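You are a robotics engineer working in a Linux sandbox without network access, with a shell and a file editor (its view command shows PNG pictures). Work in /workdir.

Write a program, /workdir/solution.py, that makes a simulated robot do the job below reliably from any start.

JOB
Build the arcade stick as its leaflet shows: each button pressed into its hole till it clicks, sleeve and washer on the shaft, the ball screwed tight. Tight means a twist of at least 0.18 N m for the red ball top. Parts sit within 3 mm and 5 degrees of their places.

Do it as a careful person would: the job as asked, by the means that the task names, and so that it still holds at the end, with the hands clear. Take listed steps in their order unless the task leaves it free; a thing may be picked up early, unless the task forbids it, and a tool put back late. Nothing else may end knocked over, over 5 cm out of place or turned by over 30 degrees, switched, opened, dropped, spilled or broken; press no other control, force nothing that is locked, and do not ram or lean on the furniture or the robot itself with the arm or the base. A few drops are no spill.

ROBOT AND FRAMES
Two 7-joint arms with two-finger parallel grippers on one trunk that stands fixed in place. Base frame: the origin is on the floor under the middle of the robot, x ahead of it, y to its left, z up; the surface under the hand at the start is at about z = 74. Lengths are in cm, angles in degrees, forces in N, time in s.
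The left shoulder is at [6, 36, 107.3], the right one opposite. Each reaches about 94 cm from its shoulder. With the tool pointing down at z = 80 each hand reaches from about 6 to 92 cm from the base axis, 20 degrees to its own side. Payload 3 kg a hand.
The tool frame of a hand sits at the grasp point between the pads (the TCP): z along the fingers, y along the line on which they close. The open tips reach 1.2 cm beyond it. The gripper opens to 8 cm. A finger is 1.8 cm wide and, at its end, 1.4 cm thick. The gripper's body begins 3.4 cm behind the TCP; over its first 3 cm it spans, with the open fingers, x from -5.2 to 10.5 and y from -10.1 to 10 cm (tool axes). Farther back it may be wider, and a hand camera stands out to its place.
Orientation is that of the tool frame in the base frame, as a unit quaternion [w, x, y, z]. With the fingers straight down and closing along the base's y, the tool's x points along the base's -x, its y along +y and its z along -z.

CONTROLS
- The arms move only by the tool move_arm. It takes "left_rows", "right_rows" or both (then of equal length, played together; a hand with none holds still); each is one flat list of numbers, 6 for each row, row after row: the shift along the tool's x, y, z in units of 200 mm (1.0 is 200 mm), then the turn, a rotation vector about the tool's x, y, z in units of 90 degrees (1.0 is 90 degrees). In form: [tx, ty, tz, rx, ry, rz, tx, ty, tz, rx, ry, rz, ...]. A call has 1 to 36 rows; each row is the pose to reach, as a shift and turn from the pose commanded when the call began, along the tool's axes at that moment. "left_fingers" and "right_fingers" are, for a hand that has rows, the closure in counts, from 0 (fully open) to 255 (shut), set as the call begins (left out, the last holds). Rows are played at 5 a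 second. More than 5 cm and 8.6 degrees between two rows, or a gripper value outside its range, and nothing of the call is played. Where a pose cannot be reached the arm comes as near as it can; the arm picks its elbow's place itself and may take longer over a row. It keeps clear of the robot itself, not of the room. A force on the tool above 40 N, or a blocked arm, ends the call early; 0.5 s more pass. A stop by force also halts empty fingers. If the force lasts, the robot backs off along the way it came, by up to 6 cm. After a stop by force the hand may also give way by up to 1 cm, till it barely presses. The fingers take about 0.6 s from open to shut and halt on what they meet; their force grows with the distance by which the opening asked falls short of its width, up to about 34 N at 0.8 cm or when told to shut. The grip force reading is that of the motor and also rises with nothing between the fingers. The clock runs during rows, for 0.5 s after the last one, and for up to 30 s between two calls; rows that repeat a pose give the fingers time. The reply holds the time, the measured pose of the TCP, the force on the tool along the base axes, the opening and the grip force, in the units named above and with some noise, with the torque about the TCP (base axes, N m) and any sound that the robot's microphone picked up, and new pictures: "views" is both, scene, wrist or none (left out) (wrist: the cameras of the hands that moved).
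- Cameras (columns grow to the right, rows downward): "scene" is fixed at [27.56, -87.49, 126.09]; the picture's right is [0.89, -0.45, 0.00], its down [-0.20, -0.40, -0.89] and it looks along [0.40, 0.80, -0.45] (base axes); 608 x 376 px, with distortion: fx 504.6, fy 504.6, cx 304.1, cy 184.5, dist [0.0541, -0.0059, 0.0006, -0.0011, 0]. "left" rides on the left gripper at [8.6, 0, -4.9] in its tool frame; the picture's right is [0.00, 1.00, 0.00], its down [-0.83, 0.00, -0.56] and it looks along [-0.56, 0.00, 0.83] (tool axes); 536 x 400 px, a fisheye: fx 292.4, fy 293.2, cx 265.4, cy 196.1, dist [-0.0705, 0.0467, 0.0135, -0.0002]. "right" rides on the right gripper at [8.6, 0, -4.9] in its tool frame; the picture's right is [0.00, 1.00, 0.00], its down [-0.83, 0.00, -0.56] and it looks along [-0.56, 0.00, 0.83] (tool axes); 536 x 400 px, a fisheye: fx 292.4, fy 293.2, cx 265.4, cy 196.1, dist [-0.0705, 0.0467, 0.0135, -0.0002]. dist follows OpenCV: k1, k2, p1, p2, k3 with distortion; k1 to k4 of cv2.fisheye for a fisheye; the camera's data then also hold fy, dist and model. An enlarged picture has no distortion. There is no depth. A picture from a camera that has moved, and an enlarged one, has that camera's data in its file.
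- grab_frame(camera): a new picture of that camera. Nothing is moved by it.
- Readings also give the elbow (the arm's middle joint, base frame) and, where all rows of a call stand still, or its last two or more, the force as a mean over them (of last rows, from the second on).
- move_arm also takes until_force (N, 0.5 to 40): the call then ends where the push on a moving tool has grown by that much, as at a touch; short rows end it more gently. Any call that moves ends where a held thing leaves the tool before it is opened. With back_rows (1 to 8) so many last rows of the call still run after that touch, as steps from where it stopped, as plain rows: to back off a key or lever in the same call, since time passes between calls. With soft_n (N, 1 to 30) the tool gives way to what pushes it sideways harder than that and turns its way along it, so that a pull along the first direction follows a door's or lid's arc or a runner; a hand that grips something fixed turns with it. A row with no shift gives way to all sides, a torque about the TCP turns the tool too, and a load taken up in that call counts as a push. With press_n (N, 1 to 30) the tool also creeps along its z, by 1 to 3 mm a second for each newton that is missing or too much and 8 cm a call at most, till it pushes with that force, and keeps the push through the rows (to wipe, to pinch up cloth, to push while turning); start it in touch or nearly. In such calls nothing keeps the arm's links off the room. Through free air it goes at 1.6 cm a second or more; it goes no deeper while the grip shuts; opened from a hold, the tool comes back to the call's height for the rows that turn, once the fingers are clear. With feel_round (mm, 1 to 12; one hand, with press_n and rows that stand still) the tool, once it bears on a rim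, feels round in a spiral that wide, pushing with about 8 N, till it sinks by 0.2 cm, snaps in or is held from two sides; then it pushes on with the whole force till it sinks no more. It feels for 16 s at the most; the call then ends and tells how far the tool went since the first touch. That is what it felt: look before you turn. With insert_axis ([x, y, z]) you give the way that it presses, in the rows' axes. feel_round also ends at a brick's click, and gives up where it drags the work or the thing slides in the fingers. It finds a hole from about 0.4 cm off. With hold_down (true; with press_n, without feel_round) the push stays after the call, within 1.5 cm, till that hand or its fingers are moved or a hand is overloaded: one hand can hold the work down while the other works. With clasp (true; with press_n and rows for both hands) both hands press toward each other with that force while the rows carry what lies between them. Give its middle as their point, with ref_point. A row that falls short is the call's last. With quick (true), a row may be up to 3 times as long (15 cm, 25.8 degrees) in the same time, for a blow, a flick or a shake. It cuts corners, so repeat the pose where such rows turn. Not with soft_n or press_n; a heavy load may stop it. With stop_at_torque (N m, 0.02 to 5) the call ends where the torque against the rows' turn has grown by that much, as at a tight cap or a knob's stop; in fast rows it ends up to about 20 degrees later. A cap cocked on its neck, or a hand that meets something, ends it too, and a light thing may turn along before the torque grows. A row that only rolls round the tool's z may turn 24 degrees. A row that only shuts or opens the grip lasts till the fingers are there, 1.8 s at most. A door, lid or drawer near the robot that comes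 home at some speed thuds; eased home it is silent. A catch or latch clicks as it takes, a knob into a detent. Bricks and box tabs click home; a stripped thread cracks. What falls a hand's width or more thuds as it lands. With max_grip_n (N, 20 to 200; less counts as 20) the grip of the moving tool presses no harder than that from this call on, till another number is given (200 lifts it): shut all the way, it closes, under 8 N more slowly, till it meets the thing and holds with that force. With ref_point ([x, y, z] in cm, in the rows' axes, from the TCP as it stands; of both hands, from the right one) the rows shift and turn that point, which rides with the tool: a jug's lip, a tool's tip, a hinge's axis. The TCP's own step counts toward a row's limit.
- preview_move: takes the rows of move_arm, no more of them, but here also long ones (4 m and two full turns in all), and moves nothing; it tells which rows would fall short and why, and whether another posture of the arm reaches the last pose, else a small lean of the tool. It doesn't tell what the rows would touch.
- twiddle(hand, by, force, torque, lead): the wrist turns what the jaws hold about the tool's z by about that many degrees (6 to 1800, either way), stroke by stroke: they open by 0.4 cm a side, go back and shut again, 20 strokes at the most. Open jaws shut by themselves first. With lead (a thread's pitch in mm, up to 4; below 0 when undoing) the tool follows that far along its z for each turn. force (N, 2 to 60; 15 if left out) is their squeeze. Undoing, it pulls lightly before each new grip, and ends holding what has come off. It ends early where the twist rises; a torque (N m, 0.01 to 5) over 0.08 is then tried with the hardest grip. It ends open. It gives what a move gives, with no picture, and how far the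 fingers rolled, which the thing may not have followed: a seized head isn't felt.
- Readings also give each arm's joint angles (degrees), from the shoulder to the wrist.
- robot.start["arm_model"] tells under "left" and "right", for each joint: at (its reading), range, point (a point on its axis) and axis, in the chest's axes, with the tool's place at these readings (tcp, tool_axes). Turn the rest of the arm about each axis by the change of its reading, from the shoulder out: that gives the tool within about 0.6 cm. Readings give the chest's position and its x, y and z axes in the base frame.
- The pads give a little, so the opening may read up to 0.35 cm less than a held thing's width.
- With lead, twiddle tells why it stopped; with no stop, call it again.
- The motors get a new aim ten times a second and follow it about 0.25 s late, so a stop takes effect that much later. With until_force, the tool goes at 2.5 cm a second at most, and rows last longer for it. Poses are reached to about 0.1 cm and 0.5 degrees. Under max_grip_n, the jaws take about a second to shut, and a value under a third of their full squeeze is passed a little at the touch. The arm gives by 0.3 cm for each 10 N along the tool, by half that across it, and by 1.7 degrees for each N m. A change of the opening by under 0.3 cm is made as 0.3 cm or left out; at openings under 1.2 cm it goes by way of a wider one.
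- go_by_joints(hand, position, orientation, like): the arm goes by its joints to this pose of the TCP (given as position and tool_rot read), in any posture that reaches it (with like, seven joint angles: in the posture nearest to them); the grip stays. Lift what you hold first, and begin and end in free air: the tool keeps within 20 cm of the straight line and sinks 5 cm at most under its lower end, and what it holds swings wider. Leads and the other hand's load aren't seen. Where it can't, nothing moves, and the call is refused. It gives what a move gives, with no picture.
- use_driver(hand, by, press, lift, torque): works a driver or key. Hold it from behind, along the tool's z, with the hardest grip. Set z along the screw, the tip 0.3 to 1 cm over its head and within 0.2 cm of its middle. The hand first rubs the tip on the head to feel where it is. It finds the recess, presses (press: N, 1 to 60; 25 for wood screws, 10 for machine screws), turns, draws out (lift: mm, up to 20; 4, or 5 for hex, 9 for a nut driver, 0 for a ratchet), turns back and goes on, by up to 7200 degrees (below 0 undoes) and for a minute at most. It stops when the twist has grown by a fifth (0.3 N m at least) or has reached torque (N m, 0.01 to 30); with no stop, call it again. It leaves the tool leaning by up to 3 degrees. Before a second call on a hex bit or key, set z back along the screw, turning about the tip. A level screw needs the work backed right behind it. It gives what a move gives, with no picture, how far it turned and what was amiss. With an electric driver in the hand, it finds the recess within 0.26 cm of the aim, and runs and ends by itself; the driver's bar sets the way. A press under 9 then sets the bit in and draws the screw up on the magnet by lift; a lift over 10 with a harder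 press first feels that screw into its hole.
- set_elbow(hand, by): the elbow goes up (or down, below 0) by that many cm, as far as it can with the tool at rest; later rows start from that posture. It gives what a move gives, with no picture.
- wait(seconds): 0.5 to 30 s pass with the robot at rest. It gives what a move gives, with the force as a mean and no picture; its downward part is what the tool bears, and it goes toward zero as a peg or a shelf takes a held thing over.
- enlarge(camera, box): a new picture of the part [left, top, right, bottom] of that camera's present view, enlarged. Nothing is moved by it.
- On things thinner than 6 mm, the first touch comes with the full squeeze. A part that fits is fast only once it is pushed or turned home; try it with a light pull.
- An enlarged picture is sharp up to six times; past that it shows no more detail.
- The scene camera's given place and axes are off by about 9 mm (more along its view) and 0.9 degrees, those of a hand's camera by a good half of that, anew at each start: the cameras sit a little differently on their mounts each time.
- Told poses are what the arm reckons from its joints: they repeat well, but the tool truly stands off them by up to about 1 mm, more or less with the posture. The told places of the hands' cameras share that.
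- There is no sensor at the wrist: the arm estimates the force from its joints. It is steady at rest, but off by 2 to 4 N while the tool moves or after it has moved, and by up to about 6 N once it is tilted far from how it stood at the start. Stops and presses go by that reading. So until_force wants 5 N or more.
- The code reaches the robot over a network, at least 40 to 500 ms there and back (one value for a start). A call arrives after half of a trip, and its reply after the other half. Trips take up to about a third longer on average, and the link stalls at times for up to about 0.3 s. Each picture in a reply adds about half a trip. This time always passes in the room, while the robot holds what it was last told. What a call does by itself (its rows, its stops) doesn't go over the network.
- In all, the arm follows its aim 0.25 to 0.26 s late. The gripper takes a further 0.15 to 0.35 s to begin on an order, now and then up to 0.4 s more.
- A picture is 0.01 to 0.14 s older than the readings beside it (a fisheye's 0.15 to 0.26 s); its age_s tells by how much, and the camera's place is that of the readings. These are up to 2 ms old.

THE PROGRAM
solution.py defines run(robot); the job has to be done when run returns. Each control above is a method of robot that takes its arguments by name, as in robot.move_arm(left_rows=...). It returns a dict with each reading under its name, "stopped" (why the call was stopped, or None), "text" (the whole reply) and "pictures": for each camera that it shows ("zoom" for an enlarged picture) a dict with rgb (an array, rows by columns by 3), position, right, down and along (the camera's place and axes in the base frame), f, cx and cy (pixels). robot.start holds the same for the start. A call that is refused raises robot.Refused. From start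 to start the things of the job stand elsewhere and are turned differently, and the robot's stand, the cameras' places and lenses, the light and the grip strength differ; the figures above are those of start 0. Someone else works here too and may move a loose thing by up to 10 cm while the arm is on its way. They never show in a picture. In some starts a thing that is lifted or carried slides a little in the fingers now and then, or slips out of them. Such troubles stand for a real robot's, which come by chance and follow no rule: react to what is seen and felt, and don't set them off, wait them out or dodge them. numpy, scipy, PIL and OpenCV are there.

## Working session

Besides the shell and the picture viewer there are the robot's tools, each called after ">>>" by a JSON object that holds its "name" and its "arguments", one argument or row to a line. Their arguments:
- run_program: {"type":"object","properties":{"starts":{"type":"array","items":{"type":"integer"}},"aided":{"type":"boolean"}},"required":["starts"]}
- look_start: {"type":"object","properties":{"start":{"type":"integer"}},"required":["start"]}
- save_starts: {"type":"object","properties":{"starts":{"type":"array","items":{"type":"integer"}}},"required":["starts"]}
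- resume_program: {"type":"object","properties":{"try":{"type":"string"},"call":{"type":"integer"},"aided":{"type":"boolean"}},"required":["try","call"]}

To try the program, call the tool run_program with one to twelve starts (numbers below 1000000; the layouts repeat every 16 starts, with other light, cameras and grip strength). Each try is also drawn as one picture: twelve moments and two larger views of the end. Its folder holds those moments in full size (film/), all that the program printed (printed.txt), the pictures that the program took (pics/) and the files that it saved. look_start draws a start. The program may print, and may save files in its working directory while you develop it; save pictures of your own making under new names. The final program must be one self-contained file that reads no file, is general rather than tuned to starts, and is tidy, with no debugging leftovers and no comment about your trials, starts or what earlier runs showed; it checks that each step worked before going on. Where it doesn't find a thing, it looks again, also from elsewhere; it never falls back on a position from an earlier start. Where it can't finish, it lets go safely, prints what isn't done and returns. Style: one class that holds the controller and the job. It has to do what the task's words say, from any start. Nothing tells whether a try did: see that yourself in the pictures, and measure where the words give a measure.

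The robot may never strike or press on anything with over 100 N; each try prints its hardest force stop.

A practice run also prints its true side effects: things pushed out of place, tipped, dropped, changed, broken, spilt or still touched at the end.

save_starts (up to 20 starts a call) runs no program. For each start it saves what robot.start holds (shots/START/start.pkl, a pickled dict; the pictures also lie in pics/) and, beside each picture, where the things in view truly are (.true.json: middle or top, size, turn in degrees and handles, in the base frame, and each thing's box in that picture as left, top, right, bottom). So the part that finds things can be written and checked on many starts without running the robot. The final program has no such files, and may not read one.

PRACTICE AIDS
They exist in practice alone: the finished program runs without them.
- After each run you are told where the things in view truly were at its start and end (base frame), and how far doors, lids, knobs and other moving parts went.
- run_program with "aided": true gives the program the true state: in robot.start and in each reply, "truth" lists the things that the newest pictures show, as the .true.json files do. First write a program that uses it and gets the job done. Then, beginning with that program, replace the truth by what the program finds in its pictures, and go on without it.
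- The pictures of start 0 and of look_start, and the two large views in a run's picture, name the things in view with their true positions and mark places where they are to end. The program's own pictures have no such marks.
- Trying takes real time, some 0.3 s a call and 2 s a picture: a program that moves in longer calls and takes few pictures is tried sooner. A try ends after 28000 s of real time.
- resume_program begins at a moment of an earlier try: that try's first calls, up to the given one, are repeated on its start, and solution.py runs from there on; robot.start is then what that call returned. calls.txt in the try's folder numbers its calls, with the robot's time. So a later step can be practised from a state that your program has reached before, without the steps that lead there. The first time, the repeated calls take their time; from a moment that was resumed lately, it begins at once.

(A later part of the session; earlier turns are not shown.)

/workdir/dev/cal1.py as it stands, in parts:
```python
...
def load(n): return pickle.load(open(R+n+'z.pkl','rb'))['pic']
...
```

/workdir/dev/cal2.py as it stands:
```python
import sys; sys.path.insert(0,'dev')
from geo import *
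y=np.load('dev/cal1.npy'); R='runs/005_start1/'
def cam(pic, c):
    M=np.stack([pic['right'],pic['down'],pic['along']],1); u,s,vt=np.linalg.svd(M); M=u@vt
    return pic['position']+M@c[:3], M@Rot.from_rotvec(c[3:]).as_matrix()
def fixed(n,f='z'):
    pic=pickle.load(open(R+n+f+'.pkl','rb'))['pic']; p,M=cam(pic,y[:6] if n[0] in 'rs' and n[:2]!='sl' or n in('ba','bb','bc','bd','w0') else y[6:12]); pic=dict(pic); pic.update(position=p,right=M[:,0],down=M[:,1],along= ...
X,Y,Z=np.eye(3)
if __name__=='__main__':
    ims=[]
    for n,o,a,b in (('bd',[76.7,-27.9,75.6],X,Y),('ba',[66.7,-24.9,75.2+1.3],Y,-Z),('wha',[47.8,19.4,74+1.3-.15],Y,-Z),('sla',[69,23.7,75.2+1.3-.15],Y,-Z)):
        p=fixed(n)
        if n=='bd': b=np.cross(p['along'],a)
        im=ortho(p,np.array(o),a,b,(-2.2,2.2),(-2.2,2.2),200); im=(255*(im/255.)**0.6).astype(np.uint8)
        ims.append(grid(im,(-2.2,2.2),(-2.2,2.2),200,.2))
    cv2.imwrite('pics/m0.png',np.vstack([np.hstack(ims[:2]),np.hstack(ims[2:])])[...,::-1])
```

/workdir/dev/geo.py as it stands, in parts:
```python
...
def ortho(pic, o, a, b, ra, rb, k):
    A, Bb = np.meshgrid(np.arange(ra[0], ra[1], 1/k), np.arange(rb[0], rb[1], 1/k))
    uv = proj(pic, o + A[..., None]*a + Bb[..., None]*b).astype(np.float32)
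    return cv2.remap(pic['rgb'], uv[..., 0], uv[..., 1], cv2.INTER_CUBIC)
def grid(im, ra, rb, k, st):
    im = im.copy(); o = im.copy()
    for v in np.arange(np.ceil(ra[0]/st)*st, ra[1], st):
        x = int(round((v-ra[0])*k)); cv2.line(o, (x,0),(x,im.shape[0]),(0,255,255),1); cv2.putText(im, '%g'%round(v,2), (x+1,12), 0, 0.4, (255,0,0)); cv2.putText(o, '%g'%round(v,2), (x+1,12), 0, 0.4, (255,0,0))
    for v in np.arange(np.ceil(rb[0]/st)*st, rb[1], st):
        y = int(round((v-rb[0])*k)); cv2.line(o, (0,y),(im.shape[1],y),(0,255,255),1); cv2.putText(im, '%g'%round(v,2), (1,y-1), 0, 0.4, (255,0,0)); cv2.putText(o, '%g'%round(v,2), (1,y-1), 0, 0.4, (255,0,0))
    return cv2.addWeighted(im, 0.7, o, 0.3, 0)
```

View /workdir/pics/m0.png

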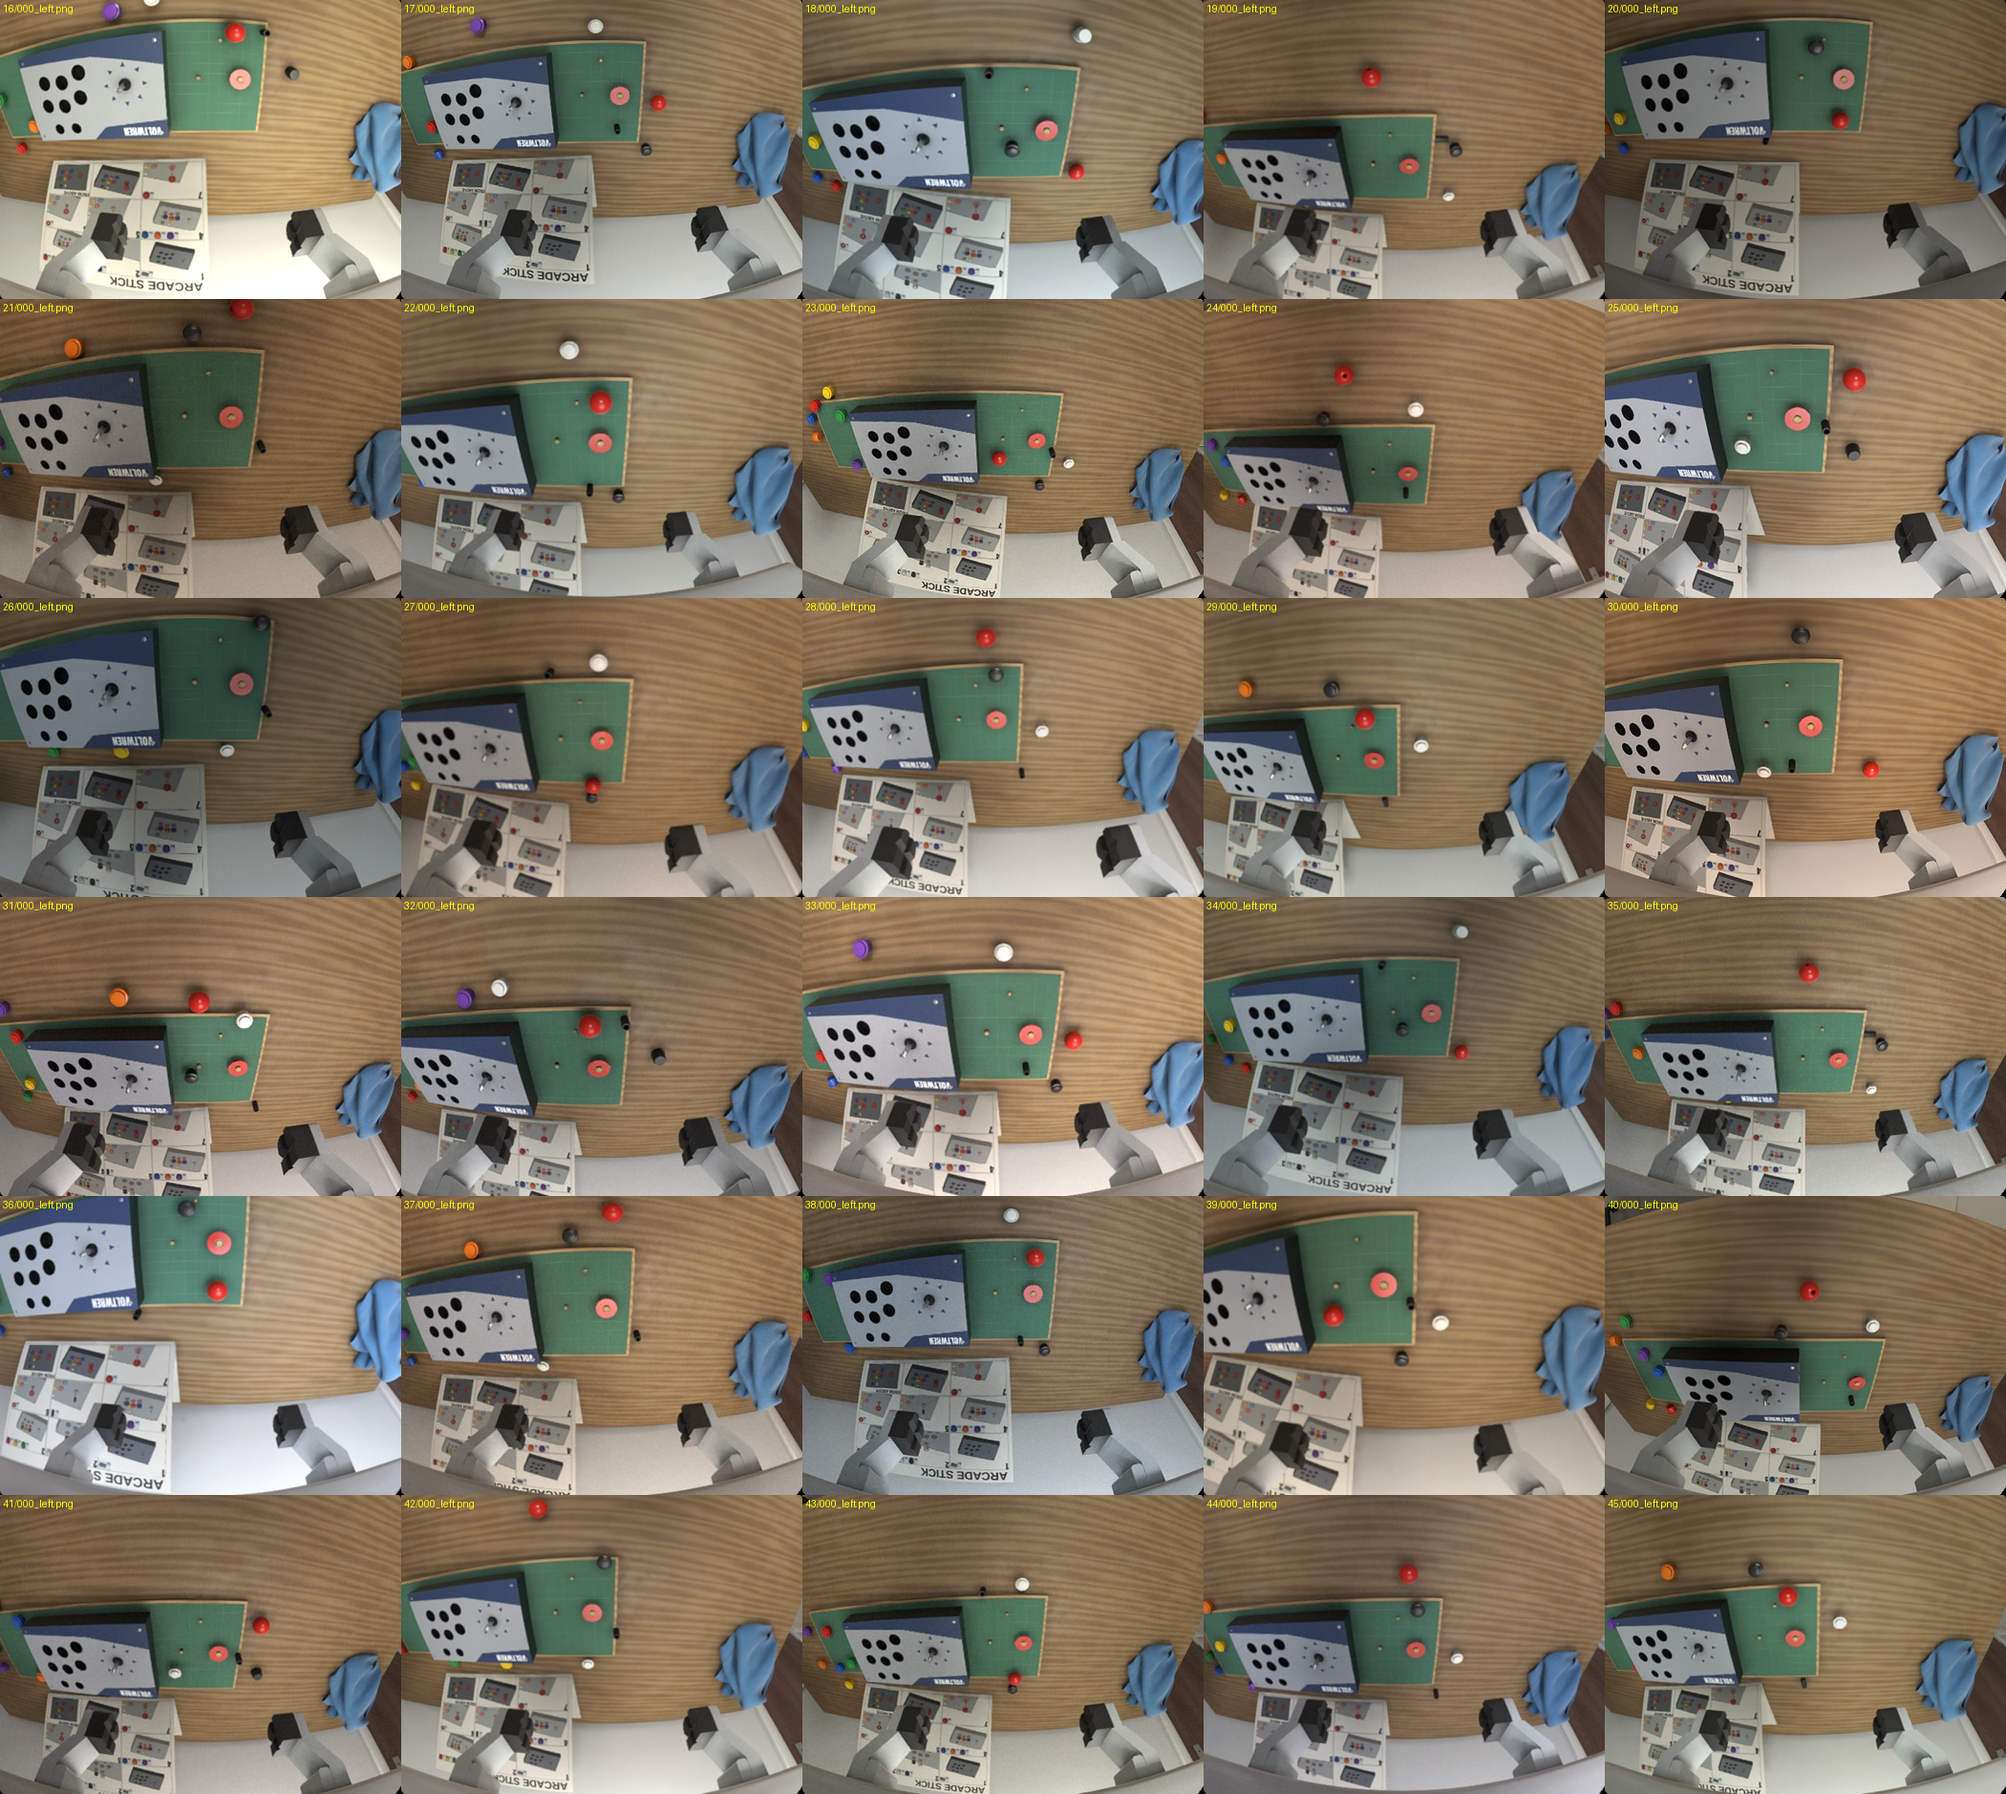

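```bash
cd /workdir; python3 - <<'EOF'
import json,pickle
for s in (1,17,33,49,8,24,40,13,29,45,12,28,44):
    T={}
    for c in ['scene','left','right']:
        for t in json.load(open(f'shots/{s}/pics/000_{c}.true.json'))['things']:
            T.setdefault(t['name'],t)
    d=pickle.load(open(f'shots/{s}/start.pkl','rb')); p=d['pictures']['left']
    print(s,d['left_position'],p['f'],[(n[:16],T[n]['centre'],T[n]['yaw'],T[n]['tilt']) for n in ('blue arcade button','arcade stick leaflet','arcade stick case') if n in T])
import sys; sys.path.insert(0,'dev')
from cal2 import *
C=np.array([62+y[12],-4+y[13],y[14]])
a=grid(ortho(fixed('s2'),C,Y,X,(3.7,12.7),(-5.7,3.3),100),(3.7,12.7),(-5.7,3.3),100,.5)
b=grid(ortho(fixed('w0'),C,Y,X,(-16,16),(-10.5,10.5),60),(-16,16),(-10.5,10.5),60,1)
cv2.imwrite('pics/m0.png',b[...,::-1])
cv2.imwrite('pics/m1.png',np.hstack([a,grid(ortho(fixed('r3'),C,Y,X,(3.7,12.7),(-5.7,3.3),100),(3.7,12.7),(-5.7,3.3),100,.5)])[...,::-1])
EOF
```

```text
1 [65.33, 24.93, 106.24] 292.4 [('blue arcade butt', [76.7, -27.9, 75.6], -77.0, 83), ('arcade stick lea', [88.0, -2.4, 87.3], -87.0, 0), ('arcade stick cas', [62.0, -4.0, 79.5], -90.0, 0)]
17 [54.84, 20.94, 111.7] 292.4 [('blue arcade butt', [76.6, -27.9, 75.6], -77.0, 83), ('arcade stick cas', [62.0, -4.0, 79.5], -90.0, 0)]
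33 [50.58, 18.85, 102.43] 292.4 [('blue arcade butt', [76.7, -27.9, 75.6], -77.0, 83), ('arcade stick cas', [62.0, -4.0, 79.5], -90.0, 0)]
49 [62.51, 22.21, 111.45] 292.4 [('blue arcade butt', [76.6, -27.9, 75.6], -77.0, 83), ('arcade stick cas', [62.0, -4.0, 79.5], -90.0, 0)]
8 [45.85, 25.87, 107.87] 292.4 [('blue arcade butt', [74.8, -15.8, 76.5], -17.0, 0)]
24 [53.75, 33.17, 106.23] 292.4 [('blue arcade butt', [74.8, -15.8, 76.5], -17.0, 0), ('arcade stick cas', [77.0, 6.0, 79.5], -90.0, 0)]
40 [50.68, 21.7, 106.04] 292.4 [('blue arcade butt', [74.8, -15.8, 76.5], -17.0, 0), ('arcade stick cas', [77.0, 6.0, 79.5], -90.0, 0)]
13 [51.35, 35.2, 110.75] 292.4 [('blue arcade butt', [76.2, -26.8, 75.3], 67.0, 0)]
29 [54.0, 44.29, 104.26] 292.4 [('blue arcade butt', [76.2, -26.8, 75.3], 67.0, 0)]
45 [56.84, 40.57, 107.77] 292.4 [('blue arcade butt', [76.2, -26.8, 75.3], 67.0, 0), ('arcade stick cas', [72.0, 11.0, 79.5], -90.0, 0)]
12 [51.3, 25.09, 104.24] 292.4 [('blue arcade butt', [76.1, -33.7, 75.7], 119.0, 20), ('arcade stick cas', [67.0, 1.0, 79.5], -90.0, 0)]
28 [53.86, 30.08, 110.57] 292.4 [('blue arcade butt', [76.1, -33.7, 75.7], 119.0, 20), ('arcade stick cas', [67.0, 1.0, 79.5], -90.0, 0)]
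44 [48.36, 26.39, 107.38] 292.4 [('blue arcade butt', [76.1, -33.7, 75.7], 119.0, 20), ('arcade stick cas', [67.0, 1.0, 79.5], -90.0, 0)]
```

View /workdir/pics/m0.png

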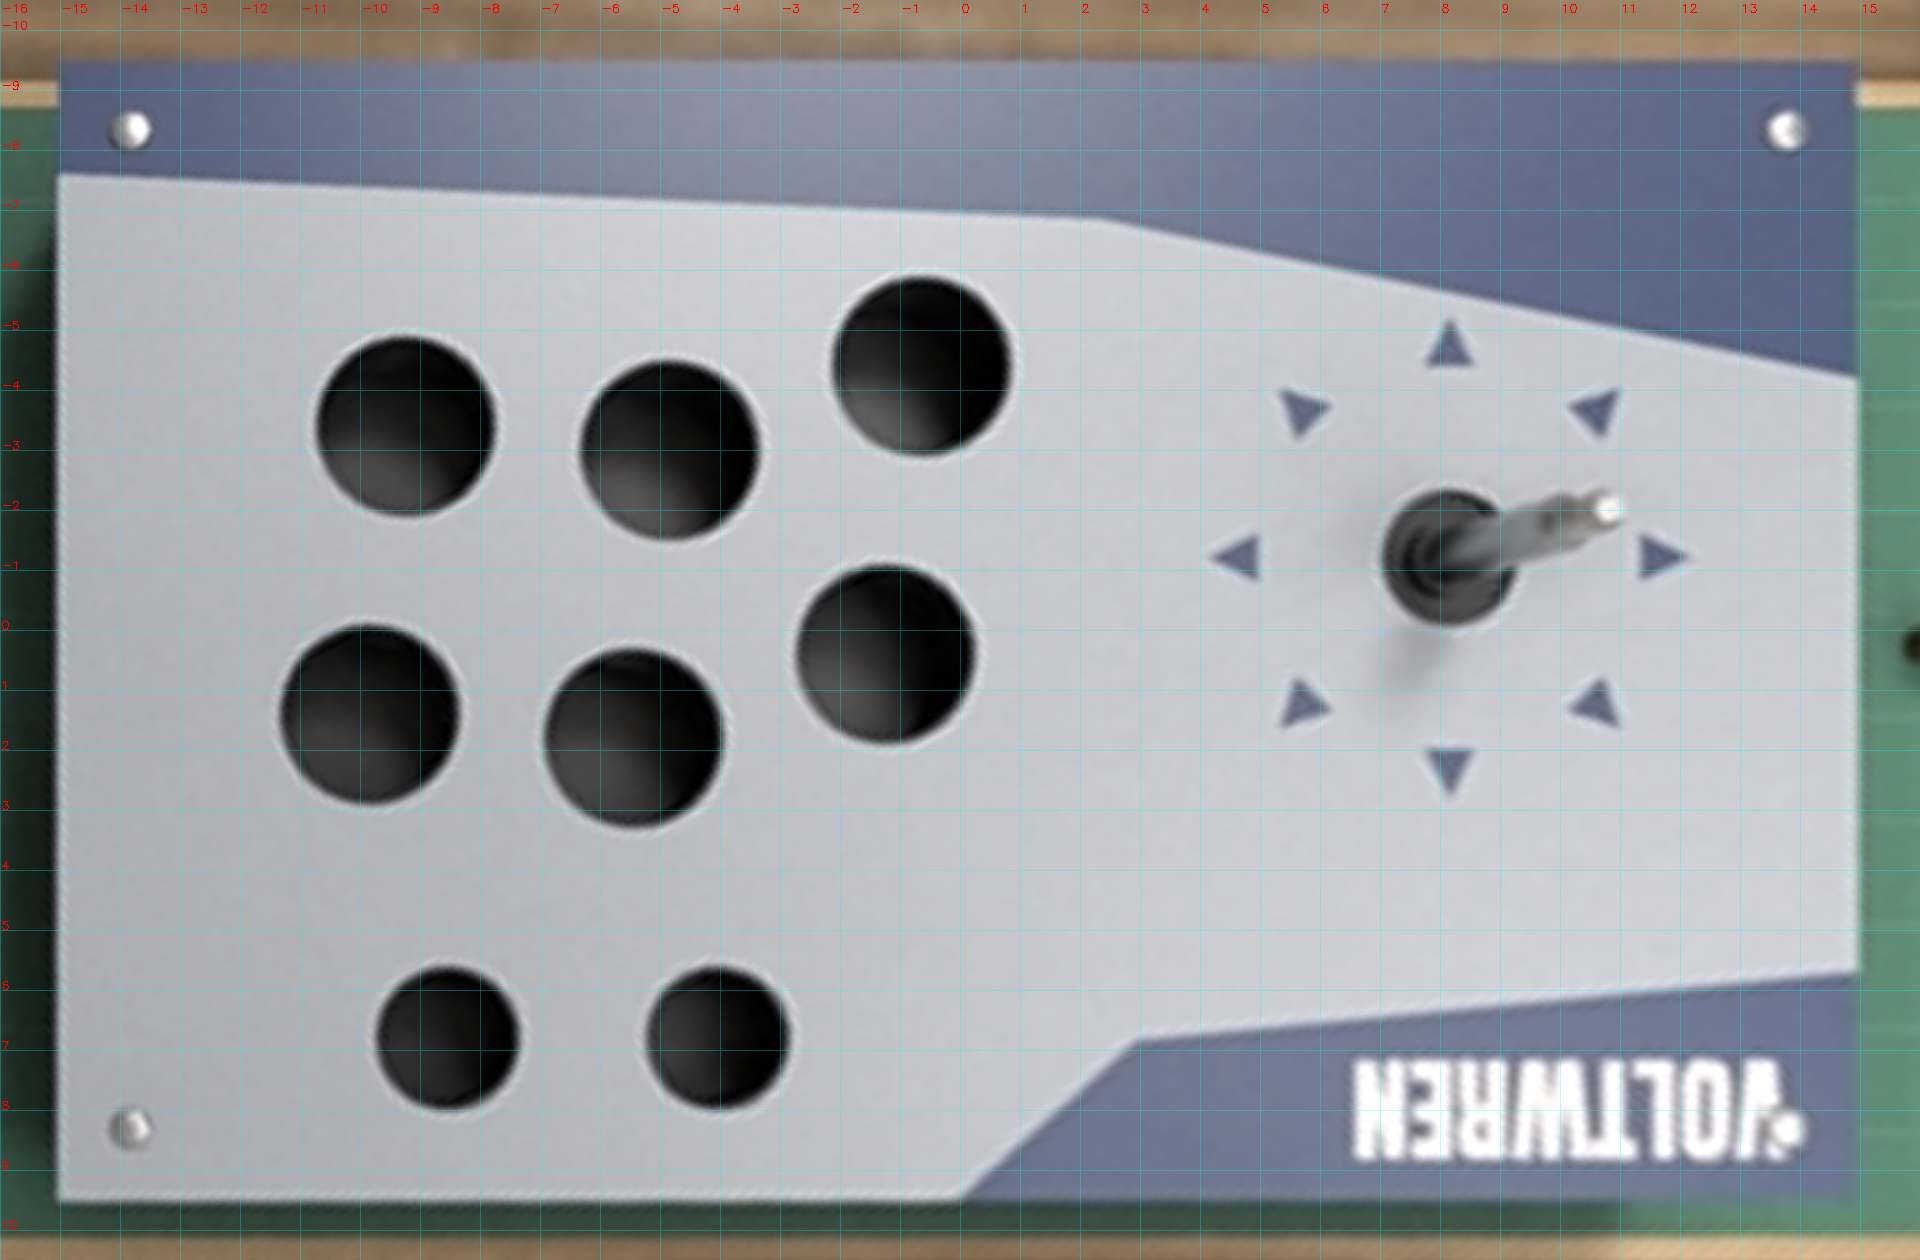

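View /workdir/pics/m1.png

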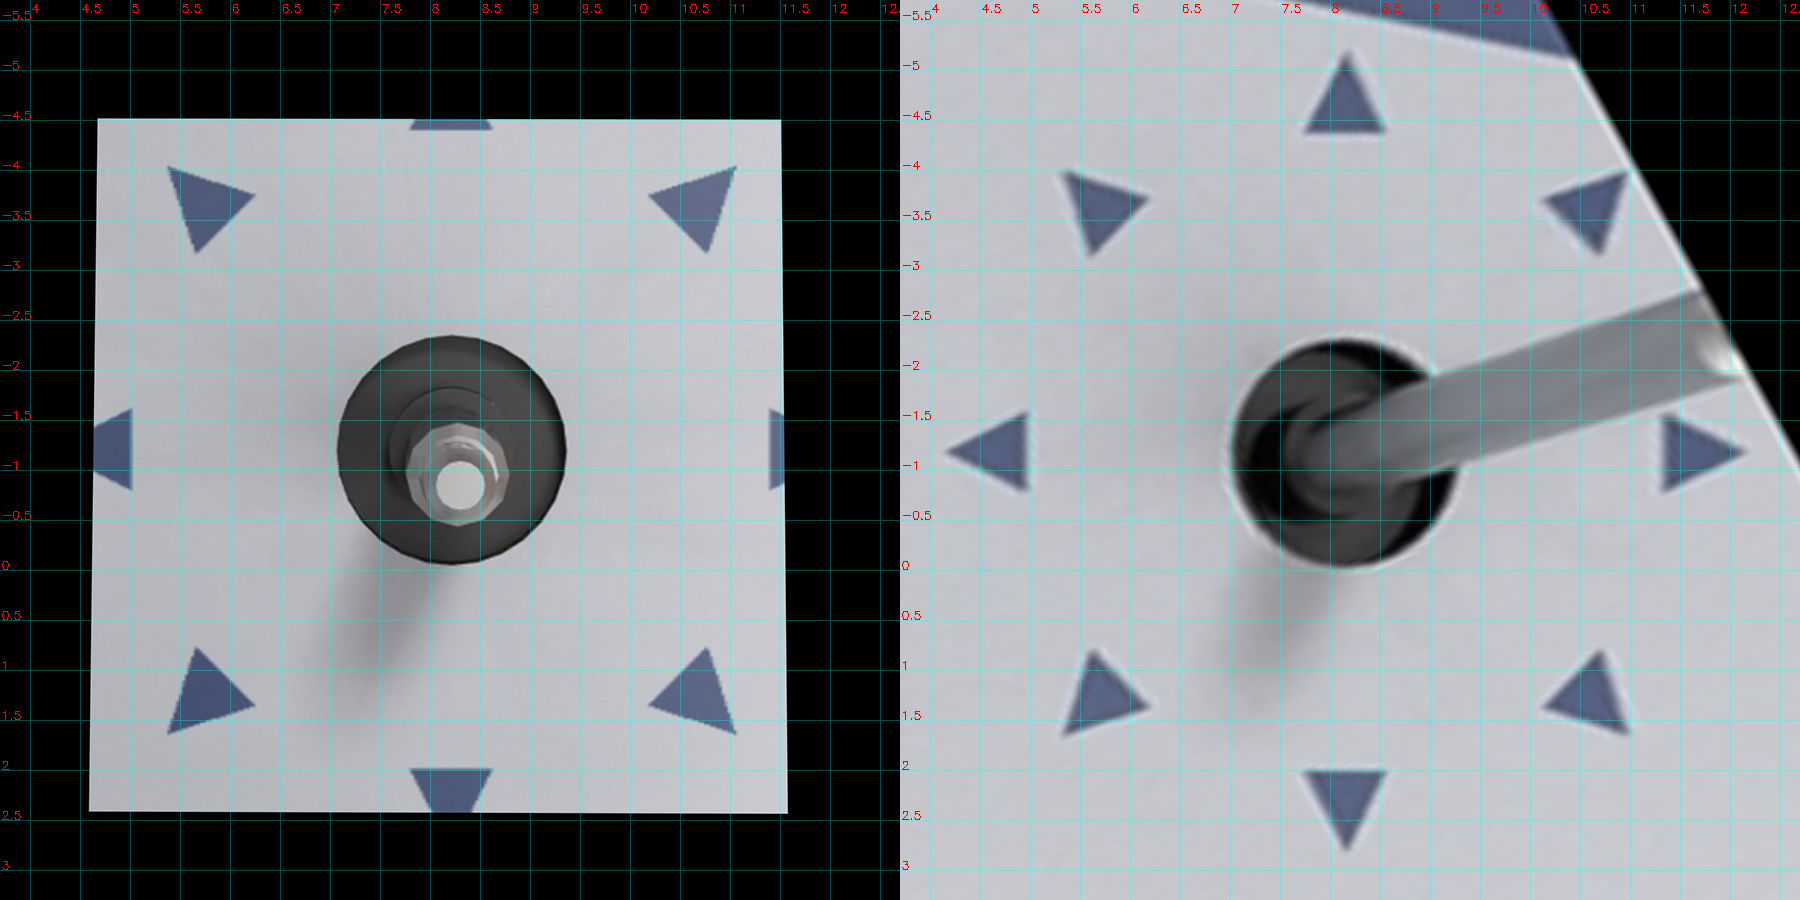

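```bash
cd /workdir && ls && ls dev runs && cat dev/base.py dev/geo.py dev/mont.py
```

```text
dev
pics
runs
shots
solution.py
start0
dev:
base.py
cal1.npy
cal1.py
cal2.py
e1.py
e2.py
e3.py
e4.py
geo.py
mont.py

runs:
002_start3
003_start1
004_start3
005_start1
006_start1
import numpy as np, cv2, pickle, time
from scipy.spatial.transform import Rotation as Rot
DOWN = np.diag([-1.0, 1.0, -1.0])
def rz(a): return Rot.from_euler('z', a, degrees=True).as_matrix()
def ry(a): return Rot.from_euler('y', a, degrees=True).as_matrix()
def rx(a): return Rot.from_euler('x', a, degrees=True).as_matrix()
def q2m(q): return Rot.from_quat([q[1], q[2], q[3], q[0]]).as_matrix()
def m2q(R):
    q = Rot.from_matrix(R).as_quat(); return [float(q[3]), float(q[0]), float(q[1]), float(q[2])]
class B:
    def __init__(s, robot):
        s.r = robot; s.last = robot.start; s.n = 0
        s.cmd = {h: s.meas(h) for h in ('left', 'right')}
    def meas(s, h):
        return np.array(s.last[h + '_position'], float), q2m(s.last[h + '_tool_rot'])
    def rows(s, h, poses, step=4.5, ang=8.0):
        p0, R0 = s.cmd[h]; out = []; pa, Ra = p0, R0
        for pb, Rb in poses:
            rv = Rot.from_matrix(Ra.T @ Rb).as_rotvec()
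            n = int(max(1, np.ceil(np.linalg.norm(pb - pa) / step), np.ceil(np.degrees(np.linalg.norm(rv)) / ang)))
            for i in range(1, n + 1):
                p = pa + (pb - pa) * i / n; R = Ra @ Rot.from_rotvec(rv * i / n).as_matrix()
                out.append((p, R))
            pa, Ra = pb, Rb
        return out
    def flat(s, h, poses):
        p0, R0 = s.cmd[h]; o = []
        for p, R in poses:
            o += list(R0.T @ (p - p0) / 20) + list(Rot.from_matrix(R0.T @ R).as_rotvec() / (np.pi / 2))
        return [float(x) for x in o]
    def go(s, h, p, R=None, step=4.5, ang=8.0, hold=0, fingers=None, **kw):
        R = s.cmd[h][1] if R is None else R
        ps = s.rows(h, [(np.array(p, float), R)], step, ang); ps += [ps[-1]] * hold
        while ps:
            part, ps = ps[:18], ps[18:]
            a = {h + '_rows': s.flat(h, part)}
            if fingers is not None: a[h + '_fingers'] = fingers
            s.last = s.r.move_arm(**a, **kw)
            if s.last['stopped'] or 'press_n' in kw or 'soft_n' in kw:
                s.cmd[h] = s.meas(h); break
            s.cmd[h] = part[-1]
            m = s.meas(h)
            if np.linalg.norm(m[0]-s.cmd[h][0]) > 0.8 and np.linalg.norm(s.last[h+'_contact_force']) < 6: print('resync'); s.cmd[h] = m
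        return s.last
    def brief(s, h, tag=''):
        l = s.last
        extra = [x for x in l['text'].split('\n') if not x.startswith(('t:', 'left_', 'right_', 'chest', 'pictures', 'left joints', 'right joints'))]
        print(tag, 't', l['t'], l[h + '_position'], l[h + '_tool_rot'], 'F', l[h + '_contact_force'], 'T', l[h + '_torque'], 'w', l[h + '_width'], l[h + '_finger_force'], extra)
    def snap(s, cam, name, box=None):
        r = s.r.grab_frame(camera=cam) if box is None else s.r.enlarge(camera=cam, box=box)
        p = r['pictures'][cam if box is None else 'zoom']
        pickle.dump({'pic': p, 'truth': r.get('truth'), 'last': {k: v for k, v in s.last.items() if k != 'pictures'}}, open(name + '.pkl', 'wb'))
        return r
    def grip(s, h, w, **kw):
        return s.go(h, s.cmd[h][0], hold=1, fingers=int(round(255 * (1 - w / 8))), **kw)
    def tr(s, name):
        for t in s.last.get('truth') or []:
            if t['name'].startswith(name): return t
    def show(s, name):
        t = s.tr(name); print('   ', name, t and (t['centre'], t['tilt'], t['yaw'], t['foot_top_z']))
import numpy as np, cv2, pickle
from scipy.spatial.transform import Rotation as Rot
def q2m(q): return Rot.from_quat([q[1], q[2], q[3], q[0]]).as_matrix()
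def proj(pic, P):
    d = np.array(P, float) - pic['position']; x, y, z = d @ pic['right'], d @ pic['down'], d @ pic['along']
    if pic.get('model') == 'fisheye':
        r = np.hypot(x, y)+1e-12; th = np.arctan2(r, z); k = pic['dist']
        td = th * (1 + k[0]*th**2 + k[1]*th**4 + k[2]*th**6 + k[3]*th**8)
        return np.stack([pic['f'] * td * x / r + pic['cx'], pic['fy'] * td * y / r + pic['cy']], -1)
    return np.stack([pic['f'] * x / z + pic['cx'], pic['f'] * y / z + pic['cy']], -1)
def ortho(pic, o, a, b, ra, rb, k):
    A, Bb = np.meshgrid(np.arange(ra[0], ra[1], 1/k), np.arange(rb[0], rb[1], 1/k))
    uv = proj(pic, o + A[..., None]*a + Bb[..., None]*b).astype(np.float32)
    return cv2.remap(pic['rgb'], uv[..., 0], uv[..., 1], cv2.INTER_CUBIC)
def grid(im, ra, rb, k, st):
    im = im.copy(); o = im.copy()
    for v in np.arange(np.ceil(ra[0]/st)*st, ra[1], st):
        x = int(round((v-ra[0])*k)); cv2.line(o, (x,0),(x,im.shape[0]),(0,255,255),1); cv2.putText(im, '%g'%round(v,2), (x+1,12), 0, 0.4, (255,0,0)); cv2.putText(o, '%g'%round(v,2), (x+1,12), 0, 0.4, (255,0,0))
    for v in np.arange(np.ceil(rb[0]/st)*st, rb[1], st):
        y = int(round((v-rb[0])*k)); cv2.line(o, (0,y),(im.shape[1],y),(0,255,255),1); cv2.putText(im, '%g'%round(v,2), (1,y-1), 0, 0.4, (255,0,0)); cv2.putText(o, '%g'%round(v,2), (1,y-1), 0, 0.4, (255,0,0))
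    return cv2.addWeighted(im, 0.7, o, 0.3, 0)
import sys, pickle, numpy as np
from PIL import Image, ImageDraw
out, cols, size = sys.argv[1], int(sys.argv[2]), int(sys.argv[3]); fs = sys.argv[4:]
ims = []
for f in fs:
    im = Image.fromarray(pickle.load(open(f,'rb'))['pic']['rgb']) if f.endswith('.pkl') else Image.open(f).convert('RGB')
    k = size / max(im.size); im = im.resize((int(im.size[0]*k), int(im.size[1]*k)), Image.LANCZOS)
    ImageDraw.Draw(im).text((3,3), '/'.join(f.split('/')[-3:]).replace('/pics',''), fill=(255,255,0)); ims.append(im)
h = max(i.size[1] for i in ims)
W = Image.new('RGB', (cols*size, h*((len(ims)+cols-1)//cols)))
for i, im in enumerate(ims): W.paste(im, ((i%cols)*size, (i//cols)*h))
W.save(out)
```

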